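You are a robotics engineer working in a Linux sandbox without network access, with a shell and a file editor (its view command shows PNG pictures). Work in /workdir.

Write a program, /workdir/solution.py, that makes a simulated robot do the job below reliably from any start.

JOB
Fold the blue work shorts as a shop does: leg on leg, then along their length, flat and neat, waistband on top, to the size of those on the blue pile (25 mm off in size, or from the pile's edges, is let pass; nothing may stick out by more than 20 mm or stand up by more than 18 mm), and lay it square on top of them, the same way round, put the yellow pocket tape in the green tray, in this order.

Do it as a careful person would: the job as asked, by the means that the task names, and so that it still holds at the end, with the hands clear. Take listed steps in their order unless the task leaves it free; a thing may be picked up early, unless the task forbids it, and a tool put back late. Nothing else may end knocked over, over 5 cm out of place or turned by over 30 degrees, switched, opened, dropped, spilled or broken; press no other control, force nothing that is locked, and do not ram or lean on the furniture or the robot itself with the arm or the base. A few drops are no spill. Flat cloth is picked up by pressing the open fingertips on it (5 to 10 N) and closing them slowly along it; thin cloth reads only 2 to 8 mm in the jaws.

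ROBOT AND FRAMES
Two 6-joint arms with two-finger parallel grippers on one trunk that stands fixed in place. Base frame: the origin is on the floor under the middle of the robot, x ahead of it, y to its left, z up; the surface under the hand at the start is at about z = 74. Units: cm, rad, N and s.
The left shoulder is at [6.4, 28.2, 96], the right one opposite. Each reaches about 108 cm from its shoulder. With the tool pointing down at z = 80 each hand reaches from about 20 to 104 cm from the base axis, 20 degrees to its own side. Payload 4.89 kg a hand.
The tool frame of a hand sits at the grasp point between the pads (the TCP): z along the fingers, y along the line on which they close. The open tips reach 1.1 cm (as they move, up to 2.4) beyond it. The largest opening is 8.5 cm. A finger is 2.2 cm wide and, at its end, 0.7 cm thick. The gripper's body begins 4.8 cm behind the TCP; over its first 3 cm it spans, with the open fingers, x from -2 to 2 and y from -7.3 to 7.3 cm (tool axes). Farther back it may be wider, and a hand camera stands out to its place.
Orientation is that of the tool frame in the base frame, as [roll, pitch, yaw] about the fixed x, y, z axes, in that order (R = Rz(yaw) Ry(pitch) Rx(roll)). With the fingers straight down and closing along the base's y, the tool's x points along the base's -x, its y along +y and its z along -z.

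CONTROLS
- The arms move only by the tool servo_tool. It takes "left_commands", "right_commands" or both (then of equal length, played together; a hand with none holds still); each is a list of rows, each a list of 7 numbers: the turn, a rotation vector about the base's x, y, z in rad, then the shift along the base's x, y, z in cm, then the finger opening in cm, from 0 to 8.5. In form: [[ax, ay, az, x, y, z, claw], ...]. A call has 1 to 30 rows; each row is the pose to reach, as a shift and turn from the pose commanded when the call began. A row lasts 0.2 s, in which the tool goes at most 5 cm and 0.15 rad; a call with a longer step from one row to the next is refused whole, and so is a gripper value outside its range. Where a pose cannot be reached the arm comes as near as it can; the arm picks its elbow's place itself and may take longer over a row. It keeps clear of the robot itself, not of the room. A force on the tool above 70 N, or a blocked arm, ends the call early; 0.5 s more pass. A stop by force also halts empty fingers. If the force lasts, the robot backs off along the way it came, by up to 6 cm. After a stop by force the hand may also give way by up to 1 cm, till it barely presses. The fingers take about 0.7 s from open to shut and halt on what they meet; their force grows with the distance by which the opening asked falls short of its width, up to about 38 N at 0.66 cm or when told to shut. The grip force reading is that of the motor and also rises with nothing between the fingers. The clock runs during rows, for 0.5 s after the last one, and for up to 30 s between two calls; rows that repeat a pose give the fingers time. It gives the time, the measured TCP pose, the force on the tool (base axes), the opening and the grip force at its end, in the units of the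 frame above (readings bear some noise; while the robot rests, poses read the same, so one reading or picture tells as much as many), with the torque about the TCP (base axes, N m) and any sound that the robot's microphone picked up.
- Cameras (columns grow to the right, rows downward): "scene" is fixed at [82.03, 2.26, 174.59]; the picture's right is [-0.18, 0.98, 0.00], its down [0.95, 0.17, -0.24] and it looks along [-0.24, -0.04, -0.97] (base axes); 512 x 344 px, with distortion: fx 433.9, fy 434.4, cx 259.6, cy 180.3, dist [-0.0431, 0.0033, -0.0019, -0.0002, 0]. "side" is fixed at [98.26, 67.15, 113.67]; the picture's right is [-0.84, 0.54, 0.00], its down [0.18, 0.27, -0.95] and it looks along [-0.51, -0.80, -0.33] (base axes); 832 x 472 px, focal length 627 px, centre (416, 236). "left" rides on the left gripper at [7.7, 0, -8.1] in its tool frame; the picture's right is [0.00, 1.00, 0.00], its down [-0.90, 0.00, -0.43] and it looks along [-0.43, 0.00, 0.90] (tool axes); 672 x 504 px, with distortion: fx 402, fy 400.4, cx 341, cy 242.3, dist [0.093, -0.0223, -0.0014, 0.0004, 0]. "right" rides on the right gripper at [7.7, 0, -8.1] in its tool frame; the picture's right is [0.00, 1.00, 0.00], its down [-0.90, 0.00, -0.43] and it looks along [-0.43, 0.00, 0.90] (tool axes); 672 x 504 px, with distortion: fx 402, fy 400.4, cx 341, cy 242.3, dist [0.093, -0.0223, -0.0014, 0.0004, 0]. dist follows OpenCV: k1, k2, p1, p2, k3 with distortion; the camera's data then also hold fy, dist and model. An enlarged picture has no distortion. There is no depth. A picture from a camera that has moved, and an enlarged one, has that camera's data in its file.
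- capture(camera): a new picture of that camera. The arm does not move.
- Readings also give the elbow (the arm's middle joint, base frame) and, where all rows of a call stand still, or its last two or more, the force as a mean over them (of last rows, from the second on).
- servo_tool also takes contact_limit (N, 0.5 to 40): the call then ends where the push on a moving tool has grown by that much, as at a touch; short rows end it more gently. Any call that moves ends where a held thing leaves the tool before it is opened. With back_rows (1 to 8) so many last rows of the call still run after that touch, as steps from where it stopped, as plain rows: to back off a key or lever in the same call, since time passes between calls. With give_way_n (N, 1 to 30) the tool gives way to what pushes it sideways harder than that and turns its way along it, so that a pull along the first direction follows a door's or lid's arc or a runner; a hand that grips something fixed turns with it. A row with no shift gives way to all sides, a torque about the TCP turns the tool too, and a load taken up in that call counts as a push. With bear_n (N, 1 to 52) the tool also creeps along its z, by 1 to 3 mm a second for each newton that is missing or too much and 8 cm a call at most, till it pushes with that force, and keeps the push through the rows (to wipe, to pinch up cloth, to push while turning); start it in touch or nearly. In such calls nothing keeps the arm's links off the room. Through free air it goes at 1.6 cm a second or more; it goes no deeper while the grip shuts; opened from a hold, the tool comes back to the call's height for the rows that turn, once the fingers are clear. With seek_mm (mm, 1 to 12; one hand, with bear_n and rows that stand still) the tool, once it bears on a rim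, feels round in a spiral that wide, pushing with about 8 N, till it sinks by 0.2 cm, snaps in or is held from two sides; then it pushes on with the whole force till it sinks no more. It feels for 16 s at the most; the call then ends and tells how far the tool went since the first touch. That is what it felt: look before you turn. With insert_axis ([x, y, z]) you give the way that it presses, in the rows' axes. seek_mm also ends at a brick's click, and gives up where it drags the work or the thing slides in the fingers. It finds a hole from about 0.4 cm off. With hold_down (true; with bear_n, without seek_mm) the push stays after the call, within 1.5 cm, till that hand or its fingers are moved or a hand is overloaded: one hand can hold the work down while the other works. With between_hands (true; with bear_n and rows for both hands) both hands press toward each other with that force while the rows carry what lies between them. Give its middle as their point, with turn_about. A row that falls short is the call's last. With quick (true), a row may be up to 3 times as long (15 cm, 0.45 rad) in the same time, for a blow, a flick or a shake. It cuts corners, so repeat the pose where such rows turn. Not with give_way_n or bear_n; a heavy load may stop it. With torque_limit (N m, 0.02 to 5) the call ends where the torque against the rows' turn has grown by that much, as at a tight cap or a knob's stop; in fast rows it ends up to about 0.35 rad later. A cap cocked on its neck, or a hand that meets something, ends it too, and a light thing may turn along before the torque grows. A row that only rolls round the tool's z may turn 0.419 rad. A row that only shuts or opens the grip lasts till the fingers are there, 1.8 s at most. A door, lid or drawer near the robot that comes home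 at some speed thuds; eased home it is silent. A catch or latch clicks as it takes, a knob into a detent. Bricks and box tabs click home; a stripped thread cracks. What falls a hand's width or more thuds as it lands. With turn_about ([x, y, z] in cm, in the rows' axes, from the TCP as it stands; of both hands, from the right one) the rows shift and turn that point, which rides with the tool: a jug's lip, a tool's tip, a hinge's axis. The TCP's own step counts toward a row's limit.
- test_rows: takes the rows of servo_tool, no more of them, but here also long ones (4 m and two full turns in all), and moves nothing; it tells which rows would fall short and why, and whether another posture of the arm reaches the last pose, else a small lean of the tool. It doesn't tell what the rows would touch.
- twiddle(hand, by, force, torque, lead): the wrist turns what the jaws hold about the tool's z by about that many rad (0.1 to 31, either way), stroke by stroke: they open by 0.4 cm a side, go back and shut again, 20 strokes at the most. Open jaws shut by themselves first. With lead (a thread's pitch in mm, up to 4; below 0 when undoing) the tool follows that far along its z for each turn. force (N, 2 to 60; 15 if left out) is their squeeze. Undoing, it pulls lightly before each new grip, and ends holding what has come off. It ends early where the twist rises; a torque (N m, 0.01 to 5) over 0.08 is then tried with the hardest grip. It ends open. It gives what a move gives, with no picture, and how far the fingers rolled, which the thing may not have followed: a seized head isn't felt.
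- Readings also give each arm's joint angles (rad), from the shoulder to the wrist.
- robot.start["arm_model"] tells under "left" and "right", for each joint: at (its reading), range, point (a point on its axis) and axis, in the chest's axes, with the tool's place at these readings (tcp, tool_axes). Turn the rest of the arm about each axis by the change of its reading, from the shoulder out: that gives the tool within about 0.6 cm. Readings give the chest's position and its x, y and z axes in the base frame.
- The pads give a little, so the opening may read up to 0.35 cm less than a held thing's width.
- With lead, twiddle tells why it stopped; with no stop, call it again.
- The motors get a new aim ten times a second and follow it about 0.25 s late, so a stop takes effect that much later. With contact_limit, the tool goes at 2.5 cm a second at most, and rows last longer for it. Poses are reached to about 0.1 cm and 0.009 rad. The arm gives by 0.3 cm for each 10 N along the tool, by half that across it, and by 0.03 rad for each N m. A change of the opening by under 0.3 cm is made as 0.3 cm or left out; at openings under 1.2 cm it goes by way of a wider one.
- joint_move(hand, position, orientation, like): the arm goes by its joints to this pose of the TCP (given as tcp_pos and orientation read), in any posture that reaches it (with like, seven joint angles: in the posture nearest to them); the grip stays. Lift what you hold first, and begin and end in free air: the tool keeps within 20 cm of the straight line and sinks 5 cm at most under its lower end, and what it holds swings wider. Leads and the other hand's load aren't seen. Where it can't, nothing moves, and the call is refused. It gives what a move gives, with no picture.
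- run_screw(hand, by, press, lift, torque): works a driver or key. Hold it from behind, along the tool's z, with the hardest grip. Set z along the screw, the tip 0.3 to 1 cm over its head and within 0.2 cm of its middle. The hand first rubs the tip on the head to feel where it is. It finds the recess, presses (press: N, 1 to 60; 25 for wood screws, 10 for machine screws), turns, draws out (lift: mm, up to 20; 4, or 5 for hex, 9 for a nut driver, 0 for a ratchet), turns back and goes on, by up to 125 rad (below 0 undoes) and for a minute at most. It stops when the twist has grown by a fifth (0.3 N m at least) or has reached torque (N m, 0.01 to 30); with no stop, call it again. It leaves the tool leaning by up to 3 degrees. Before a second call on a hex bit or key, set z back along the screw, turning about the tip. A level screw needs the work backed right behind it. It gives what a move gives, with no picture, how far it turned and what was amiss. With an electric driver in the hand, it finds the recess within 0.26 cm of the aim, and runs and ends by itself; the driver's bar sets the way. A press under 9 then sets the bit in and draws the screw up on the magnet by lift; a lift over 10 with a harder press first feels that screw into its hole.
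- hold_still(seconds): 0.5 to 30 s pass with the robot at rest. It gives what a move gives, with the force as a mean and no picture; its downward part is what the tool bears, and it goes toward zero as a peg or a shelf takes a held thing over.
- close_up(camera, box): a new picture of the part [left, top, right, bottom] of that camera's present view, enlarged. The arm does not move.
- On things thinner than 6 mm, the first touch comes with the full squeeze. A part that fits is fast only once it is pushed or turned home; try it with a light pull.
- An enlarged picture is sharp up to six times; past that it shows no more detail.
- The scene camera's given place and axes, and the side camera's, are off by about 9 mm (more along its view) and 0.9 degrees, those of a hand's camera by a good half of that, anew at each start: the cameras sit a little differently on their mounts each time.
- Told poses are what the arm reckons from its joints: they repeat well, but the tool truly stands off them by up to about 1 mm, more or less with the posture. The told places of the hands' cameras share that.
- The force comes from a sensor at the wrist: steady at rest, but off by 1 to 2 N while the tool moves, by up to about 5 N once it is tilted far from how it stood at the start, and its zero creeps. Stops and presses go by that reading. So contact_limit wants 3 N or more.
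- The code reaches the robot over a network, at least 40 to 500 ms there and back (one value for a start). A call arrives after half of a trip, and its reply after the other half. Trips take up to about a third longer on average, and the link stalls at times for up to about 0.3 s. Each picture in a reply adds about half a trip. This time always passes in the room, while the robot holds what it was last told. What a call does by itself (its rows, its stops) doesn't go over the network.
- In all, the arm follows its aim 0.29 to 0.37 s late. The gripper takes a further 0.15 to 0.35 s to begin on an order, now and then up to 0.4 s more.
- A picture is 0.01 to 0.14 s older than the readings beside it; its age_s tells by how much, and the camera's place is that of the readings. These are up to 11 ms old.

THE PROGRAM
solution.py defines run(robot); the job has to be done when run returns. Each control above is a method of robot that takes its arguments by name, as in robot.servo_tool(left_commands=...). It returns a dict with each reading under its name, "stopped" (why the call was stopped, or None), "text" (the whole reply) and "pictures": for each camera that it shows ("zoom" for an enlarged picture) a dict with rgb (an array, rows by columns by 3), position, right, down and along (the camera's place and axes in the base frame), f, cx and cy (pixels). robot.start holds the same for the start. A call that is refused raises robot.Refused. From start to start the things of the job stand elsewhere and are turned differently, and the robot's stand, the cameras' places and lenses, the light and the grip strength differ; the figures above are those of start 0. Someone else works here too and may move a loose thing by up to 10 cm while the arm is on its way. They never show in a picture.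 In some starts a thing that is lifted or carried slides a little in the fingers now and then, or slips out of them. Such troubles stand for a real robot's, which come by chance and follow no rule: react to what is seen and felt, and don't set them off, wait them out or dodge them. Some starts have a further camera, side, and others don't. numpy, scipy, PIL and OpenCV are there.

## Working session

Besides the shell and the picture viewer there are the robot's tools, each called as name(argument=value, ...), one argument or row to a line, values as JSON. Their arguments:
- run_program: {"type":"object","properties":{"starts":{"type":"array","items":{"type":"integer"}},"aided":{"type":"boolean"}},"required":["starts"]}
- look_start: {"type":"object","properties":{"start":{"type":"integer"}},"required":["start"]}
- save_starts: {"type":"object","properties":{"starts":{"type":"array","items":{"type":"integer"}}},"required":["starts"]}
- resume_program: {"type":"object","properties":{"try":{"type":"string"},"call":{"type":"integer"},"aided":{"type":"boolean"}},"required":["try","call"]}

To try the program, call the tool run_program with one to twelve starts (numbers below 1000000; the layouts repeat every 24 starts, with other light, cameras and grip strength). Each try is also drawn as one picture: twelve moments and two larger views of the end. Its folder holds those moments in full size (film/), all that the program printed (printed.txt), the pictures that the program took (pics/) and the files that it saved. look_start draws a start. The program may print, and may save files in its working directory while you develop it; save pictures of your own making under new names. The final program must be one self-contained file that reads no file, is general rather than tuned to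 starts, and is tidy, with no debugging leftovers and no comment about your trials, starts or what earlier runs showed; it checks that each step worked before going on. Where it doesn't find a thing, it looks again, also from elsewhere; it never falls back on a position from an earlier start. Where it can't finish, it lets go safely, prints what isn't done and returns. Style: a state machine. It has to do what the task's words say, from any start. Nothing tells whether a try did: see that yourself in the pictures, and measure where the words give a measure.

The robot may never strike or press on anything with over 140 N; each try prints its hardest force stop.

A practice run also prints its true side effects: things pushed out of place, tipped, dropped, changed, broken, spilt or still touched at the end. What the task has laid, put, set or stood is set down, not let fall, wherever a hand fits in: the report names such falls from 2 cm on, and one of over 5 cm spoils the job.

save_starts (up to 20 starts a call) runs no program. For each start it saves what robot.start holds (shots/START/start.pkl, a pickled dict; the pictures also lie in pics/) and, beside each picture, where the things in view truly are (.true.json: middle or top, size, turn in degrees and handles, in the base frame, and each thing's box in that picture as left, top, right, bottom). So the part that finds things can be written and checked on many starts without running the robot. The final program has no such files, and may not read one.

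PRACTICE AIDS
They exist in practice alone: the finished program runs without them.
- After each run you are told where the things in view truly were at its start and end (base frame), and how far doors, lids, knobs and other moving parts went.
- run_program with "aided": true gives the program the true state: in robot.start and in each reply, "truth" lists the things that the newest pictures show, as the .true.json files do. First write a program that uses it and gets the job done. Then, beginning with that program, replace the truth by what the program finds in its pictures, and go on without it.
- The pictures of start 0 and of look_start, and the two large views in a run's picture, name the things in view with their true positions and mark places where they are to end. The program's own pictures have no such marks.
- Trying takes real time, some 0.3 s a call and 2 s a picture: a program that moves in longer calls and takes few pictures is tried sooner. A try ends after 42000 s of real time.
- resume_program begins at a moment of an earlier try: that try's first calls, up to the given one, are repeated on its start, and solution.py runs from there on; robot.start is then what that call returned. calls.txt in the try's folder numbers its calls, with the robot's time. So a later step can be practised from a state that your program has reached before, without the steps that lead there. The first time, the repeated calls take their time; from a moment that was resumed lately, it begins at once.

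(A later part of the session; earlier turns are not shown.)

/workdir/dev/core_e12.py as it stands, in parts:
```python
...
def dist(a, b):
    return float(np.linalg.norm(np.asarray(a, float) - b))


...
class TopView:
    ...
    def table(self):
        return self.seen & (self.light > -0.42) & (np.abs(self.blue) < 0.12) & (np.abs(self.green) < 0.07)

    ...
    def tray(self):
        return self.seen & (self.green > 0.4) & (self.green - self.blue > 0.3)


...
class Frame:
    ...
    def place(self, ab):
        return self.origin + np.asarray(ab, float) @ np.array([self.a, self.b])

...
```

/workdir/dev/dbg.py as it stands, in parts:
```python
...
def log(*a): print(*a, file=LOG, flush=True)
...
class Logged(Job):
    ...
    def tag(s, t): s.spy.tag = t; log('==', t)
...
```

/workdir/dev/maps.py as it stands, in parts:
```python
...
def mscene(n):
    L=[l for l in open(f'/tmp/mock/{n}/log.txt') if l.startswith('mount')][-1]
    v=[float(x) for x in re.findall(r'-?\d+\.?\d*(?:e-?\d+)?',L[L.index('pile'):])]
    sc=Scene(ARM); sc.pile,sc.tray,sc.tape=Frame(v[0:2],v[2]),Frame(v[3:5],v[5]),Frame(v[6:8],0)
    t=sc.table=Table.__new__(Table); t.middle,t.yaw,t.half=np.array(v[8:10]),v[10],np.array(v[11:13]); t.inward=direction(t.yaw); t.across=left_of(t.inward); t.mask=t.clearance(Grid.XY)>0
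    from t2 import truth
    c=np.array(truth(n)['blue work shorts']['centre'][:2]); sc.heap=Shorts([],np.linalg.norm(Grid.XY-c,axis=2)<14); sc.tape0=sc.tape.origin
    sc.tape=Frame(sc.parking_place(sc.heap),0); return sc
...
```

```bash
cd /workdir; cat > dev/s3.py <<'E'
import re,sys,glob
rows=[]
for f in glob.glob('/workdir/runs/01[14]*/log.txt'):
    prev=None
    for l in open(f):
        if l.startswith('=='): tag=l.split()[1]
        m=re.match(r'  #(\d+) rows (\d+) wall (\d+) t ([\d.]+)',l)
        if m:
            H=re.findall(r'([LR]) \[\s*(\S+)\s+(\S+)\s+(\S+)\s*\] F\[\s*(\S+)\s+(\S+)\s+(\S+?)\s*\] o(\S+)',l)
            if m[2]=='12' and prev and H and all(float(h[7])<2 for h in H) and all(float(h[7])>4 for h in prev[1]):
                P={h[0]:h for h in prev[1]}
                rows.append((float(m[4])-prev[0],f[14:25],tag[:5],['%s z%s F%s -> z%s F%s o%s'%(h[0],P[h[0]][3],P[h[0]][6],h[3],h[6],h[7]) for h in H if h[0] in P]))
            prev=(float(m[4]),H)
for r in sorted(rows): print('%.1f'%r[0],*r[1:])
E
python3 dev/s3.py
```

```text
3.4 014_start71 LIFT_ ['L z76.7 F0.7 -> z76.9 F7.8 o0.65']
3.6 011_start29 REGRI ['L z76.7 F0.8 -> z75.8 F9.9 o0.00', 'R z76.6 F0. -> z76.7 F5.3 o0.76']
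3.8 014_start71 TAKE_ ['R z76.7 F0.7 -> z76.7 F7.7 o0.29']
3.8 011_start47 LIFT_ ['L z76.7 F1. -> z77. F7.4 o0.64']
3.9 011_start25 REGRI ['L z76.7 F-0.1 -> z76.4 F6.8 o0.00', 'R z76.6 F-0.3 -> z76.4 F6.4 o0.00']
4.0 011_start36 TAKE_ ['R z76.7 F2.9 -> z77.2 F7.5 o0.62']
4.1 011_start29 LIFT_ ['L z76.7 F1.3 -> z76.8 F7.5 o0.65']
4.1 014_start30 REGRI ['L z76.7 F0.2 -> z76.7 F6.7 o0.48', 'R z76.8 F4.3 -> z77.2 F7.8 o0.72']
4.3 014_start24 REGRI ['L z76.6 F0.6 -> z76.7 F7. o0.21', 'R z76.7 F0.4 -> z76.7 F7.6 o0.33']
4.3 011_start25 REGRI ['L z76.7 F0.1 -> z76.7 F6.9 o0.24', 'R z76.7 F1.1 -> z76.4 F9.9 o0.00']
4.6 014_start49 REGRI ['L z76.7 F0.6 -> z76.8 F7.1 o0.48', 'R z76.9 F0.5 -> z76.9 F6.4 o0.36']
4.6 014_start28 TAKE_ ['R z76.8 F2.8 -> z77. F7.2 o0.64']
4.6 014_start71 REGRI ['L z76.7 F0.3 -> z76.6 F6.4 o0.36', 'R z76.8 F0.8 -> z76.8 F7.2 o0.20']
4.6 014_start71 REGRI ['L z76.7 F0.4 -> z76.7 F7.7 o0.84', 'R z76.7 F3.4 -> z77.1 F6.5 o0.60']
4.8 014_start31 FOLD ['L z76.8 F0.7 -> z76.9 F7.3 o0.81', 'R z76.8 F1.3 -> z77. F6.5 o0.75']
4.8 011_start43 TAKE_ ['R z76.8 F3. -> z77. F7. o0.53']
4.8 014_start28 TAKE_ ['R z76.7 F1.7 -> z76.8 F7.4 o0.13']
4.8 014_start28 LIFT_ ['L z76.7 F1.1 -> z76.9 F7.2 o0.76']
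4.8 011_start47 REGRI ['L z77. F6. -> z77.2 F6.3 o0.88', 'R z76.8 F2.7 -> z76.8 F7.6 o0.29']
4.9 011_start43 LIFT_ ['L z76.6 F1. -> z76.9 F7.3 o0.73']
4.9 011_start43 FOLD ['L z76.7 F0.8 -> z76.9 F7.5 o0.79', 'R z76.6 F0.5 -> z76.8 F7. o0.79']
5.0 014_start24 OPEN_ ['L z76.7 F0.8 -> z76.7 F6.7 o0.84', 'R z76.9 F0.2 -> z76.9 F7.3 o0.96']
5.0 014_start30 TAKE_ ['R z76.7 F0. -> z76.8 F7.2 o0.24']
5.1 014_start49 LIFT_ ['L z76.8 F1.8 -> z77. F7.6 o0.75']
5.2 011_start29 REGRI ['L z76.6 F0.8 -> z75.8 F9.8 o0.00', 'R z76.7 F0.5 -> z76.7 F6.1 o0.84']
5.2 011_start47 TAKE_ ['R z76.8 F3.4 -> z76.9 F6.8 o0.64']
5.3 011_start34 FOLD ['L z76.7 F2.1 -> z77. F7.9 o0.73', 'R z76.7 F-0.3 -> z76.8 F7.1 o0.68']
5.3 014_start24 LEG_O ['L z76.8 F5.4 -> z77.1 F6.2 o0.84', 'R z76.9 F1.2 -> z76.9 F6.7 o0.36']
5.4 011_start34 LEG_O ['L z76.7 F1.9 -> z76.8 F7.1 o0.52', 'R z76.8 F0.1 -> z76.8 F7. o0.52']
5.5 011_start29 REGRI ['L z76.7 F0.5 -> z75.8 F7.3 o0.00', 'R z76.7 F1. -> z76.9 F7.1 o0.79']
5.6 011_start34 LIFT_ ['L z76.8 F2.4 -> z77. F7.2 o0.60']
5.7 014_start28 REGRI ['L z76.7 F1.3 -> z76.9 F6.7 o0.43', 'R z76.9 F5.4 -> z77.2 F7.2 o0.80']
5.8 011_start34 TAKE_ ['R z76.7 F2.6 -> z77.2 F7.7 o0.75']
6.0 011_start29 FOLD ['L z76.7 F1.5 -> z77. F7. o1.24', 'R z77. F-0.2 -> z77. F7. o0.76']
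6.0 014_start28 TAKE_ ['R z76.7 F0.6 -> z76.7 F7.5 o0.24']
6.2 011_start34 REGRI ['L z76.7 F2.1 -> z76.8 F7.4 o0.29', 'R z76.9 F6. -> z77.3 F8.1 o0.44']
6.4 014_start30 REGRI ['L z76.7 F0.2 -> z76.4 F7.3 o0.36', 'R z76.8 F1.6 -> z77.2 F8.3 o0.68']
6.4 014_start30 OPEN_ ['L z76.6 F0.5 -> z76.7 F6.8 o0.84', 'R z76.7 F0.8 -> z76.7 F7.7 o0.36']
7.1 011_start47 LEG_O ['L z76.8 F0.1 -> z77. F6.5 o0.48', 'R z76.8 F0.9 -> z76.8 F7. o0.77']
7.2 014_start31 TAKE_ ['R z76.8 F4. -> z77.2 F7.1 o0.45']
8.3 014_start49 TAKE_ ['R z76.7 F0.5 -> z76.7 F6.1 o0.72']
8.3 011_start36 LEG_O ['L z76.8 F0.7 -> z76.9 F7.7 o0.82', 'R z76.9 F0.9 -> z76.9 F7.5 o0.43']
8.4 011_start36 REGRI ['L z76.9 F3.8 -> z77.2 F7.2 o0.70', 'R z76.7 F0.7 -> z76.7 F7.4 o0.27']
8.4 014_start24 LIFT_ ['L z76.7 F0.4 -> z76.7 F7.6 o0.75']
8.5 014_start24 REGRI ['L z76.7 F0.7 -> z76.7 F7. o0.57', 'R z76.7 F1.1 -> z76.8 F6.4 o0.72']
8.7 014_start28 REGRI ['L z76.7 F1.9 -> z76.8 F7.1 o0.71', 'R z76.6 F0.3 -> z76.6 F7.5 o0.64']
8.8 011_start29 TAKE_ ['R z76.7 F0.3 -> z76.7 F6.5 o0.76']
8.9 011_start25 TAKE_ ['R z76.7 F1.9 -> z76.8 F8.2 o0.59']
9.0 011_start36 OPEN_ ['L z76.7 F0.9 -> z76.7 F6.9 o0.74', 'R z76.7 F-0.1 -> z76.8 F6.8 o0.97']
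9.0 011_start36 REGRI ['L z76.8 F2.9 -> z77. F7.5 o0.86', 'R z76.7 F1.4 -> z76.9 F7.3 o0.23']
9.1 011_start47 TAKE_ ['R z76.8 F1.7 -> z76.8 F6.6 o0.64']
9.1 014_start24 LEG_O ['L z76.8 F1. -> z76.8 F7.3 o0.51', 'R z76.8 F0.3 -> z76.8 F6.5 o0.81']
9.2 014_start30 REGRI ['L z76.6 F0.8 -> z76.7 F6.8 o0.76', 'R z76.7 F1.2 -> z76.8 F7.7 o0.48']
9.2 011_start47 LIFT_ ['L z76.7 F1.2 -> z76.8 F7.5 o0.79']
9.2 014_start71 OPEN_ ['L z76.7 F0.5 -> z76.7 F6.3 o0.79', 'R z76.7 F1.9 -> z76.9 F7.1 o0.53']
9.2 014_start71 REGRI ['L z76.7 F0.2 -> z76.7 F6.9 o0.79', 'R z76.7 F2.7 -> z76.9 F7.3 o0.89']
9.3 011_start25 REGRI ['L z76.6 F1.8 -> z76.8 F7.6 o0.66', 'R z76.8 F0. -> z68.7 F0.2 o0.00']
9.3 011_start47 REGRI ['L z76.7 F0.4 -> z76.7 F7. o0.88', 'R z76.9 F1.2 -> z76.8 F6.9 o0.24']
9.3 014_start31 LIFT_ ['L z76.7 F1.4 -> z76.8 F5.9 o0.69']
9.3 011_start47 OPEN_ ['L z76.7 F0.5 -> z76.8 F6.7 o0.55', 'R z77. F2. -> z76.9 F7.3 o0.68']
9.4 011_start25 REGRI ['L z76.7 F0.2 -> z76.7 F7.2 o0.66', 'R z76.7 F0.7 -> z76.4 F7.2 o0.00']
9.4 014_start28 REGRI ['L z76.7 F0.3 -> z76.7 F6.5 o0.64', 'R z76.7 F1.5 -> z76.6 F6.4 o0.71']
9.4 014_start49 OPEN_ ['L z76.6 F1.8 -> z76.8 F7.1 o0.88', 'R z76.7 F0.7 -> z76.8 F6.8 o0.85']
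9.4 011_start36 LIFT_ ['L z76.7 F0.8 -> z76.8 F6.8 o0.74']
9.4 011_start29 LEG_O ['L z76.7 F0.9 -> z76.8 F7.5 o0.72', 'R z76.9 F1.8 -> z76.9 F7.9 o0.36']
9.4 011_start29 LEG_O ['L z76.8 F2.5 -> z77. F6.7 o0.55', 'R z76.8 F4.2 -> z77.1 F8.1 o0.76']
9.5 014_start30 REGRI ['L z76.7 F0.2 -> z76.4 F6.5 o0.88', 'R z76.7 F1.3 -> z76.7 F6.6 o0.68']
9.5 014_start30 LIFT_ ['L z76.7 F1.1 -> z76.8 F6.4 o0.80']
9.5 014_start49 LIFT_ ['L z76.7 F2.5 -> z76.9 F6.9 o0.75']
9.6 014_start30 OPEN_ ['L z76.7 F2. -> z77. F7.2 o0.84', 'R z76.7 F2.3 -> z77. F7.4 o0.92']
9.6 014_start24 TAKE_ ['R z76.7 F-0.1 -> z76.7 F7.2 o0.75']
9.6 014_start71 TAKE_ ['R z76.7 F1.4 -> z76.8 F7.3 o0.89']
9.6 014_start30 REGRI ['L z76.7 F1. -> z76.8 F6.5 o0.88', 'R z76.7 F-0.1 -> z76.7 F7.7 o0.48']
9.7 014_start49 LEG_O ['L z76.9 F0.6 -> z77. F7.3 o0.85', 'R z76.8 F0.3 -> z76.9 F6.6 o0.85']
9.7 011_start25 REGRI ['L z76.7 F0. -> z76.6 F5.4 o0.66', 'R z76.7 F0.1 -> z76.4 F7.2 o0.00']
9.7 011_start47 LEG_O ['L z76.8 F5.1 -> z77.1 F7.3 o0.88', 'R z76.7 F1.8 -> z77. F6.9 o0.97']
9.8 014_start28 REGRI ['L z76.7 F0.7 -> z76.7 F8.5 o0.56', 'R z76.8 F1.5 -> z76.8 F6.6 o0.76']
9.8 011_start36 OPEN_ ['L z76.7 F0.6 -> z76.7 F7.2 o0.43', 'R z76.7 F0.8 -> z76.7 F7.4 o0.47']
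9.8 014_start31 REGRI ['L z76.8 F1. -> z76.8 F7.2 o0.63', 'R z76.7 F2.5 -> z77.1 F6.9 o0.75']
9.8 011_start25 LIFT_ ['L z76.7 F0.7 -> z76.8 F7.4 o0.63']
9.8 014_start71 REGRI ['L z76.7 F0.6 -> z76.6 F7.1 o0.65', 'R z76.7 F1.9 -> z76.8 F8.3 o0.89']
9.9 011_start36 REGRI ['L z76.7 F0.4 -> z76.6 F7.1 o0.74', 'R z76.8 F4. -> z77. F7.8 o0.35']
9.9 014_start49 REGRI ['L z76.7 F1.7 -> z76.8 F8.3 o0.88', 'R z76.7 F2.2 -> z77. F7.1 o0.60']
10.0 011_start43 LEG_O ['L z76.7 F3.6 -> z76.7 F6.9 o0.73', 'R z76.6 F1. -> z76.7 F7.5 o0.73']
10.0 014_start28 REGRI ['L z76.6 F1.3 -> z76.8 F7.1 o0.43', 'R z76.6 F-0.6 -> z76.7 F6. o0.69']
10.1 011_start25 REGRI ['L z76.7 F2.6 -> z76.9 F7.5 o0.80', 'R z76.8 F0.1 -> z76.8 F6.4 o0.73']
10.2 014_start24 REGRI ['L z76.7 F0.8 -> z76.7 F8.3 o0.75', 'R z76.9 F3.1 -> z76.9 F6.4 o0.75']
10.2 011_start29 REGRI ['L z76.7 F0.6 -> z76.7 F8.1 o0.60', 'R z76.6 F0.1 -> z76.7 F7.4 o0.76']
10.2 014_start28 REGRI ['L z76.7 F1.5 -> z76.7 F6.4 o0.76', 'R z76.7 F1.6 -> z76.7 F6.9 o0.80']
10.3 011_start25 REGRI ['L z76.7 F0. -> z76.6 F6.6 o0.66', 'R z76.7 F0.4 -> z76.4 F7.3 o0.00']
10.3 014_start31 OPEN_ ['L z76.8 F0.1 -> z76.9 F8.4 o0.72', 'R z76.7 F-0.6 -> z76.7 F7.3 o0.99']
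10.4 014_start71 REGRI ['L z76.8 F0.2 -> z76.7 F6.7 o0.20', 'R z76.8 F0.8 -> z76.6 F7. o0.79']
10.4 014_start31 LEG_O ['L z76.8 F0.5 -> z76.8 F7.5 o0.57', 'R z76.8 F-0.7 -> z76.9 F8.3 o0.84']
10.5 014_start24 REGRI ['L z76.7 F0.9 -> z76.6 F7.2 o0.63', 'R z76.8 F0.4 -> z76.8 F7.5 o0.24']
11.0 014_start24 OPEN_ ['L z76.7 F2. -> z76.8 F6.3 o0.33', 'R z76.8 F3.7 -> z76.8 F7.9 o0.24']
14.1 014_start28 LIFT_ ['L z76.6 F0.2 -> z76.4 F5.6 o0.80']
```

View /tmp/a.png

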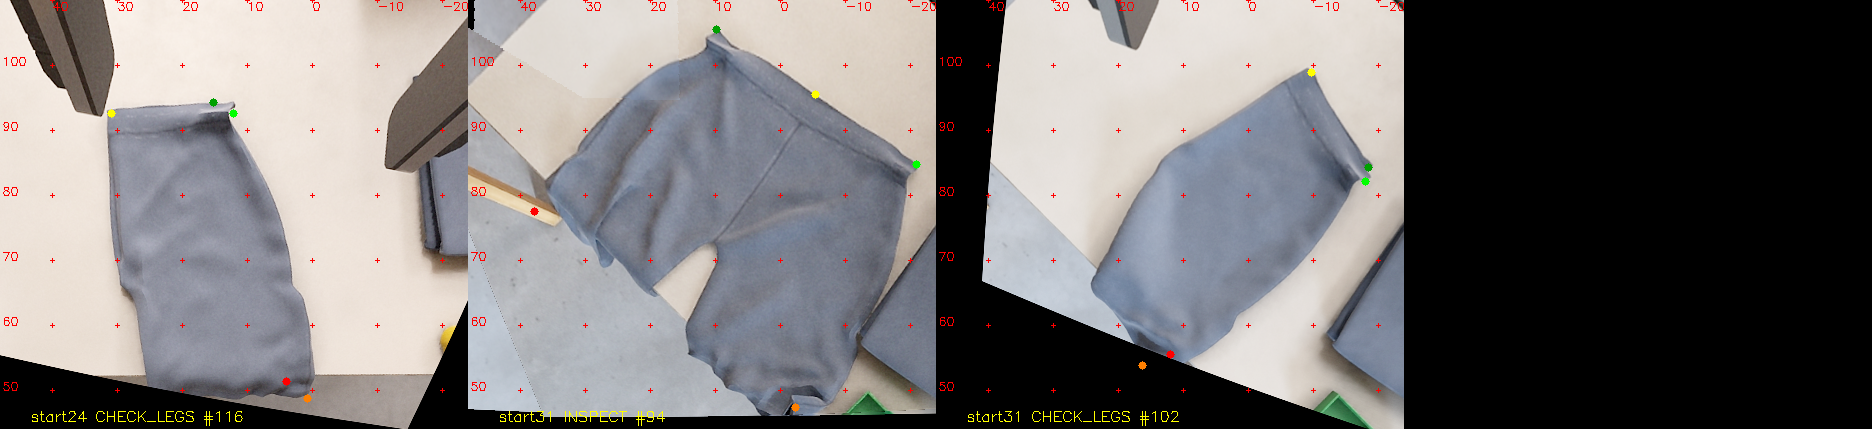

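View /tmp/b.png

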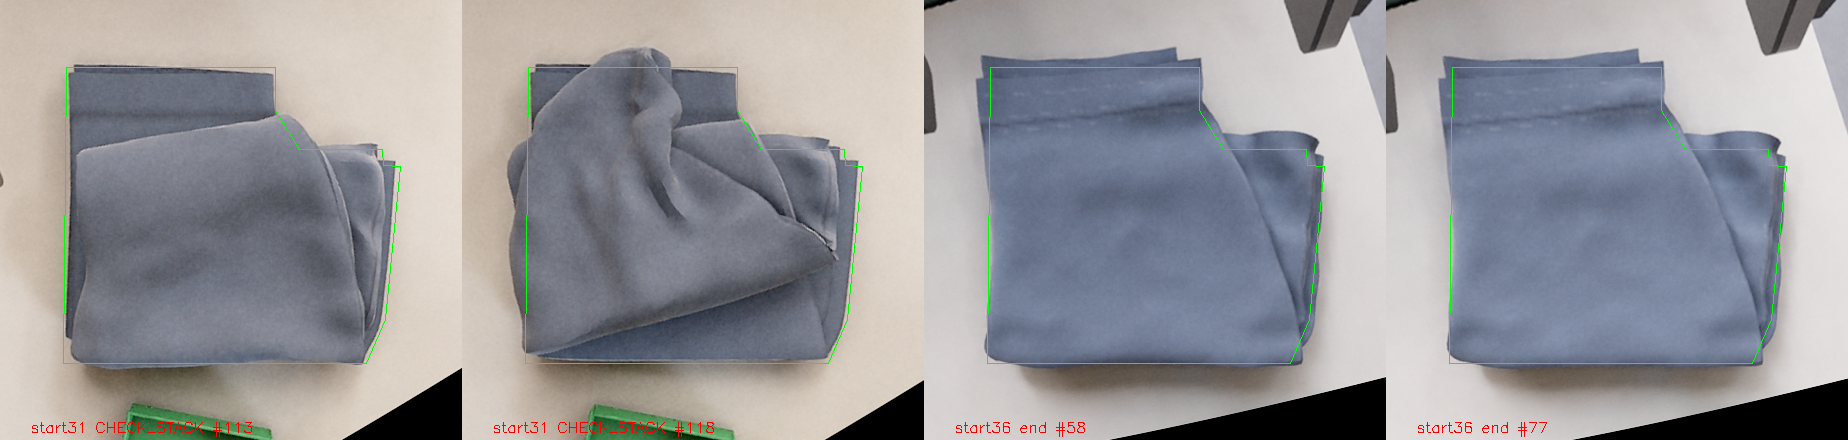

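View /workdir/runs/014_start31/film.png

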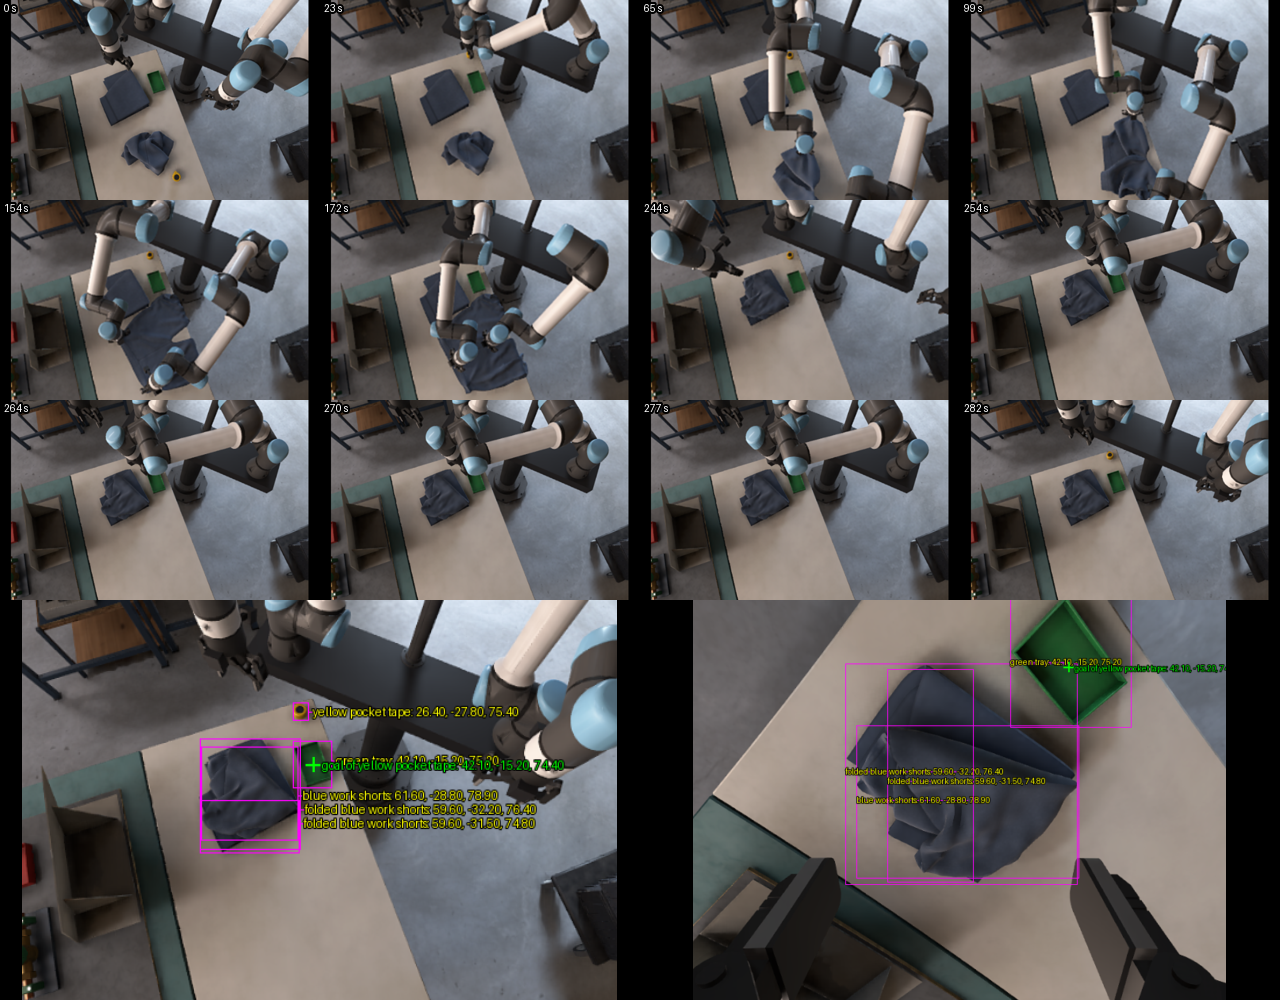

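```bash
cd /workdir; cut -c1-220 runs/012_start36/log.txt | head -60; echo; cut -c1-220 runs/013_start36/log.txt | head -50; grep -n "FLING" dev/job_e11.py dev/e11.py dev/e10.py | cut -c1-250; ls runs/012_start36 runs/013_start36
```

```text
== CHECK_LEGS
  #1 rows 10 wall 2565 t 172.2  L [ 68.6  15.  117.6] F[ 0.1  1.2 -0.6] o8.50 R [ 76.7 -36.3 117.6] F[-0.8  0.  -0.2] o8.50
       own [[49.9, -2.4, 74.1], [49.1, -2.2, 76.2], [94.9, 10.3, 77.2], [94.3, 11.6, 75.4]] neck [94.1, 29.1, 75.0] top 77.6 open 0.48
  #2 capture left CHECK_LEGS
  #3 capture right CHECK_LEGS
doubled [94.3 29.4] 3.7772314033587313 C [-0.2, 0.3, 75.0] W [-0.7, 19.1, 77.2] [-1.2, 17.7, 75.4] H [-46.4, 28.8, 74.1] [-47.2, 28.5, 76.2] top 77.6 box [[-46.6, 3.0], [-46.3, 29.8], [-0.7, 19.1], [-0.2, 0.3]] twist {'l
covers 1.0 beyond 1.348449945449829 pile [ 74. -18.] -17.843964998375668
  #4 capture side CHECK_LEGS
== creases
  #5 rows 7 wall 2575 t 175.3  R [ 76.3 -15.7  91.6] F[-0.6 -0.2 -4.6] o8.50
       own [[49.9, -2.4, 74.1], [49.1, -2.2, 76.2], [94.9, 10.3, 77.2], [94.3, 11.6, 75.4]] neck [94.1, 29.1, 75.0] top 77.6 open 0.48
  #6 capture right creases
  #7 rows 8 wall 2590 t 177.9  L [93.7 11.4 77.9] F[0.9 0.1 0.9] o0.00
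       own [[49.9, -2.4, 74.1], [49.1, -2.2, 76.1], [95.0, 10.1, 75.5], [94.4, 11.6, 74.1]] neck [94.1, 29.1, 75.1] top 77.6 open 0.48
  #8 rows 5 wall 2616 t 179.6  L [94.  11.5 77. ] F[-1.6 -0.3  7.5] o0.00
       own [[49.9, -2.4, 74.1], [49.1, -2.2, 76.1], [95.2, 10.1, 74.7], [94.6, 12.1, 74.1]] neck [94.1, 29.1, 75.1] top 77.6 open 0.48
  #9 rows 2 wall 2633 t 180.8  L [94.  11.5 82.1] F[ 0.4  0.  -0.4] o0.00
       own [[49.9, -2.4, 74.1], [49.1, -2.2, 76.1], [95.3, 10.2, 75.6], [94.4, 11.9, 74.4]] neck [94.1, 29.2, 75.0] top 77.6 open 0.48
pat [-1.5 17.8] 8.0 tip z 74.65 C [-0.2, 0.2, 75.0] W [-0.3, 19.2, 75.6] [-1.1, 17.4, 74.4] H [-46.4, 28.8, 74.1] [-47.2, 28.5, 76.1] top 77.6 box [[-46.6, 3.0], [-46.3, 29.8], [-0.3, 19.2], [-0.2, 0.2]]
  #10 rows 3 wall 2644 t 182.1  L [93.8 11.4 77.9] F[0.4 0.  1.3] o0.00
       own [[49.9, -2.4, 74.1], [49.1, -2.2, 76.1], [95.3, 10.1, 74.9], [94.4, 12.0, 74.1]] neck [94.1, 29.2, 75.0] top 77.6 open 0.48
  #11 rows 12 wall 2697 t 185.2  L [94.2 11.4 76.9] F[-5.6  1.8 24.4] o0.00
       own [[49.9, -2.4, 74.1], [49.1, -2.2, 76.2], [95.7, 10.1, 74.7], [94.8, 12.1, 74.1]] neck [94.1, 29.2, 75.0] top 77.6 open 0.48
  #12 rows 2 wall 2715 t 186.4  L [94.2 11.4 80.9] F[ 0.1 -0.6 -0.1] o0.00
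       own [[49.9, -2.4, 74.1], [49.1, -2.2, 76.1], [95.6, 10.1, 75.6], [94.6, 11.9, 74.3]] neck [94.1, 29.2, 75.0] top 77.6 open 0.48
pat [-1.5 17.8] 25.0 tip z 74.53 C [-0.2, 0.2, 75.0] W [0.0, 19.3, 75.6] [-0.9, 17.5, 74.3] H [-46.4, 28.8, 74.1] [-47.2, 28.5, 76.1] top 77.6 box [[-46.6, 3.0], [-46.3, 29.8], [0.0, 19.3], [-0.2, 0.2]]
  #13 rows 3 wall 2731 t 187.7  L [91.7 11.8 77.8] F[0.4 0.6 0.5] o0.00
       own [[49.9, -2.4, 74.1], [49.1, -2.2, 76.1], [95.6, 10.1, 75.3], [94.6, 12.0, 74.1]] neck [94.1, 29.2, 75.0] top 77.6 open 0.48
  #14 rows 5 wall 2777 t 189.4  L [91.9 11.7 76.9] F[-3.3  1.  13.6] o0.00
       own [[49.9, -2.4, 74.1], [49.1, -2.2, 76.2], [95.7, 10.1, 75.4], [94.9, 12.0, 74.2]] neck [94.1, 29.2, 75.0] top 77.6 open 0.48
  #15 rows 2 wall 2808 t 190.6  L [91.9 11.7 81.6] F[ 0.   0.3 -0.3] o0.00
       own [[49.9, -2.4, 74.1], [49.1, -2.2, 76.1], [95.7, 10.1, 75.7], [94.7, 11.9, 74.3]] neck [94.1, 29.2, 75.0] top 77.6 open 0.48
pat [-3.7 17.5] 15.0 tip z 74.49 C [-0.2, 0.2, 75.0] W [0.1, 19.3, 75.7] [-0.8, 17.5, 74.3] H [-46.4, 28.8, 74.1] [-47.2, 28.5, 76.1] top 77.6 box [[-46.6, 3.0], [-46.3, 29.8], [0.1, 19.3], [-0.2, 0.2]]
  #16 rows 10 wall 2831 t 193.4  L [50.9 -1.  77.7] F[0.  1.  0.4] o0.00
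       own [[49.9, -2.4, 74.1], [49.3, -3.1, 75.6], [95.7, 10.1, 75.7], [94.7, 11.9, 74.3]] neck [94.1, 29.2, 75.0] top 77.2 open 0.49
  #17 rows 5 wall 2871 t 195.1  L [50.9 -1.1 76.8] F[-2.6  0.5 15.4] o0.00
       own [[49.9, -2.3, 74.1], [49.7, -3.3, 75.5], [95.7, 10.1, 75.7], [94.7, 11.9, 74.3]] neck [94.1, 29.2, 75.0] top 76.9 open 0.48
  #18 rows 2 wall 2893 t 196.3  L [50.9 -1.  81.7] F[-0.1  0.6 -0.3] o0.00
       own [[49.9, -2.3, 74.1], [49.3, -3.3, 75.6], [95.7, 10.1, 75.7], [94.7, 11.9, 74.3]] neck [94.1, 29.2, 75.0] top 77.3 open 0.48
pat [-45.4  27.4] 15.0 tip z 74.36 C [-0.2, 0.2, 75.0] W [0.1, 19.3, 75.7] [-0.8, 17.5, 74.3] H [-46.4, 28.7, 74.1] [-47.1, 29.6, 75.6] top 77.3 box [[-46.6, 3.0], [-47.1, 29.6], [0.1, 19.3], [-0.2, 0.2]]
  #19 rows 2 wall 2897 t 197.4  R [ 76.3 -15.7  91.6] F[-0.1  0.1 -4.8] o8.50
       own [[49.9, -2.3, 74.1], [49.3, -3.3, 75.6], [95.7, 10.1, 75.7], [94.7, 11.9, 74.3]] neck [94.1, 29.2, 75.0] top 77.3 open 0.48
  #20 capture right creases
== FOLD
  #21 rows 12 wall 2918 t 200.8  L [67.8 25.2 76.6] F[0.  0.6 0.9] o6.04 R [69.2  2.9 76.7] F[-0.1 -0.1  0.8] o6.08
       own [[49.9, -2.3, 74.1], [49.3, -3.2, 75.7], [95.7, 10.1, 75.7], [94.7, 11.9, 74.3]] neck [94.1, 29.2, 75.0] top 77.3 open 0.48
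  #22 rows 12 wall 3071 t 206.1  L [67.8 25.1 76.9] F[-0.9 -0.9  7. ] o0.66 R [69.4  2.9 76.9] F[1.1 1.2 7.1] o0.70
       own [[52.4, -2.7, 74.1], [52.4, -3.5, 75.8], [93.5, 10.4, 76.1], [93.3, 12.3, 74.4]] neck [91.6, 29.5, 75.7] top 77.7 open 0.43
  #23 rows 2 wall 3106 t 207.2  L [67.7 25.1 80.3] F[ 0.6  0.  -1.1] o0.62 R [69.1  2.8 80.3] F[-0.3  1.  -0.6] o0.70
       own [[52.6, -2.5, 74.1], [52.7, -3.4, 75.6], [92.6, 10.3, 76.1], [92.6, 12.3, 74.4]] neck [91.1, 29.4, 75.6] top 80.8 open 0.42
== swings
reach 17.5 span 22.41337862061369
  #24 rows 30 wall 3319 t 214.1  L [ 86.3 -24.9 108.2] F[ 0.6 -2.1 -0.9] o0.62 R [ 82.3 -47.2 109.3] F[1.4 4.  0.8] o0.66
       own [[82.5, -51.1, 89.1], [79.6, -51.1, 89.8], [89.1, -41.0, 84.0], [87.1, -38.4, 82.3]] neck [96.8, -27.9, 85.8] top 109.4 open 0.09
  #25 rows 2 wall 3354 t 215.2  L [ 86.3 -24.9 108.1] F[ 0.5 -2.1 -0.2] o0.62 R [ 82.3 -47.3 109.2] F[1.6 4.4 0.7] o0.66
       own [[82.7, -51.2, 89.1], [79.8, -51.2, 89.7], [89.5, -41.1, 84.0], [87.4, -38.6, 82.3]] neck [97.1, -27.9, 85.9] top 109.4 open 0.09
hang 16.0 C [25.1, 2.3, 85.9] W [21.9, 17.2, 84.0] [19.1, 15.4, 82.3] H [18.5, 28.9, 89.1] [15.7, 29.8, 89.7] top 109.4 box [[14.6, 29.1], [19.2, 28.7], [24.9, 1.7], [14.9, 0.0]]
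  #26 capture side swings
  #27 rows 6 wall 3426 t 217.5  L [ 87.7 -25.3  86.5] F[ 0.2 -1.8  0.4] o0.62 R [ 83.5 -47.7  87.5] F[1.5 3.9 2. ] o0.66
       own [[88.0, -51.5, 74.5], [83.8, -50.9, 77.3], [101.1, -45.3, 74.9], [101.5, -42.4, 74.1]] neck [105.8, -26.7, 75.0] top 87.7 open 0.21

runs/012_start36:
calls.txt
cap002.pkl
cap003.pkl
cap004.pkl
cap006.pkl
cap020.pkl
cap026.pkl
cap028.pkl
cap029.pkl
cap032.pkl
cap033.pkl
cap036.pkl
cap037.pkl
cap040.pkl
cap041.pkl
cap044.pkl
cap045.pkl
cap048.pkl
cap049.pkl
cap052.pkl
cap053.pkl
cap055.pkl
cap058.pkl
cap059.pkl
cap060.pkl
cap077.pkl
cap078.pkl
cap079.pkl
film
film.png
log.txt
pics
printed.txt
solution.py

runs/013_start36:
film
film.png
log.txt
pics
printed.txt
solution.py
```

```bash
cd /workdir/dev; cat > s4.py <<'E'
from maps import *
for n in range(24):
    sc=mscene(n); P=sc.pile
    f=lambda h,b,lim: max([a for a in np.arange(-10,45,0.5) if dist(ARM[h].base[:2],P.place((a,b)))<=lim],default=-99)
    print(n,P.origin,'%.0f'%P.yaw,'left max a',f('left',2.9,109),'| b-5',f('left',-2,109),' right',f('right',25,109),' right@b3',f('right',3,109),'near edge %.0f'%((sc.table.middle-sc.table.half[0]*sc.table.inward)@sc.table.inward),'left end %.0f'%((sc.table.middle+sc.table.half[1]*sc.table.across)@sc.table.across), 'tray',sc.tray.origin)
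E
python3 s4.py
```

```text
0 [ 69.6 -19.6] 7 left max a 26.0 | b-5 30.0  right 42.5  right@b3 42.5 near edge 52 left end 50 tray [ 60.5 -36. ]
1 [ 76.9 -25.5] -10 left max a 11.0 | b-5 14.0  right 41.5  right@b3 38.5 near edge 52 left end 45 tray [ 60.5 -41. ]
2 [ 77.1 -11.5] 17 left max a 26.5 | b-5 31.0  right 30.5  right@b3 31.5 near edge 62 left end 60 tray [ 70.5 -26. ]
3 [ 72.  -19.2] 0 left max a 22.0 | b-5 25.5  right 42.5  right@b3 41.0 near edge 47 left end 50 tray [ 55.5 -36. ]
4 [72.5 -8.8] 0 left max a 28.0 | b-5 30.5  right 42.0  right@b3 38.0 near edge 52 left end 60 tray [ 60.5 -26. ]
5 [ 75.5 -17.9] 6 left max a 20.5 | b-5 24.5  right 37.0  right@b3 36.0 near edge 57 left end 50 tray [ 65.5 -36. ]
6 [ 42.2 -21.6] 12 left max a 44.5 | b-5 44.5  right 44.5  right@b3 44.5 near edge 22 left end 54 tray [ 30.5 -31. ]
7 [ 57.1 -12.1] -34 left max a 34.5 | b-5 35.0  right 44.5  right@b3 44.5 near edge 32 left end 105 tray [ 42.1 -15.2]
8 [ 58.8 -14.3] -37 left max a 31.5 | b-5 32.0  right 44.5  right@b3 44.5 near edge 32 left end 105 tray [ 42.1 -15.2]
9 [ 71.5 -18.4] 11 left max a 26.5 | b-5 30.5  right 39.0  right@b3 39.5 near edge 57 left end 50 tray [ 65.5 -36. ]
10 [ 72.9 -22.5] -8 left max a 17.0 | b-5 20.0  right 44.5  right@b3 42.0 near edge 52 left end 45 tray [ 60.5 -41. ]
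11 [ 50.6 -28.6] 5 left max a 38.5 | b-5 43.0  right 44.5  right@b3 44.5 near edge 32 left end 45 tray [ 40.5 -40.9]
12 [ 74.  -18.4] -18 left max a 18.0 | b-5 20.0  right 44.5  right@b3 43.5 near edge 47 left end 50 tray [ 55.5 -36.1]
13 [ 73.7 -18.2] -8 left max a 19.5 | b-5 22.0  right 44.5  right@b3 41.0 near edge 47 left end 50 tray [ 55.5 -36.1]
14 [81.4 -5.6] -10 left max a 20.0 | b-5 21.5  right 38.5  right@b3 31.0 near edge 57 left end 60 tray [ 65.5 -26. ]
15 [ 68.3 -15.8] 1 left max a 28.5 | b-5 31.5  right 44.5  right@b3 43.5 near edge 52 left end 50 tray [ 60.5 -36. ]
16 [ 71.2 -24.9] 5 left max a 19.5 | b-5 24.0  right 41.5  right@b3 42.0 near edge 52 left end 45 tray [ 60.5 -41. ]
17 [ 60.7 -14.2] 11 left max a 41.5 | b-5 44.5  right 44.5  right@b3 44.5 near edge 47 left end 55 tray [ 55.5 -31. ]
18 [72.9 -7.7] -5 left max a 27.5 | b-5 29.5  right 44.0  right@b3 38.5 near edge 52 left end 60 tray [ 60.5 -26. ]
19 [ 76.3 -18.3] -16 left max a 16.5 | b-5 18.0  right 44.5  right@b3 40.5 near edge 47 left end 50 tray [ 55.5 -36.1]
20 [ 75.2 -10.9] 5 left max a 25.5 | b-5 28.5  right 37.0  right@b3 35.0 near edge 57 left end 60 tray [ 65.5 -26. ]
21 [ 55.9 -19.7] 1 left max a 38.0 | b-5 41.5  right 44.5  right@b3 44.5 near edge 32 left end 45 tray [ 40.5 -40.9]
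22 [ 69.5 -11.5] 6 left max a 31.5 | b-5 34.5  right 42.5  right@b3 40.5 near edge 52 left end 55 tray [ 60.5 -31.1]
23 [ 72.5 -32.5] 24 left max a 17.0 | b-5 26.0  right 35.0  right@b3 42.0 near edge 57 left end 45 tray [ 65.5 -40.9]
```

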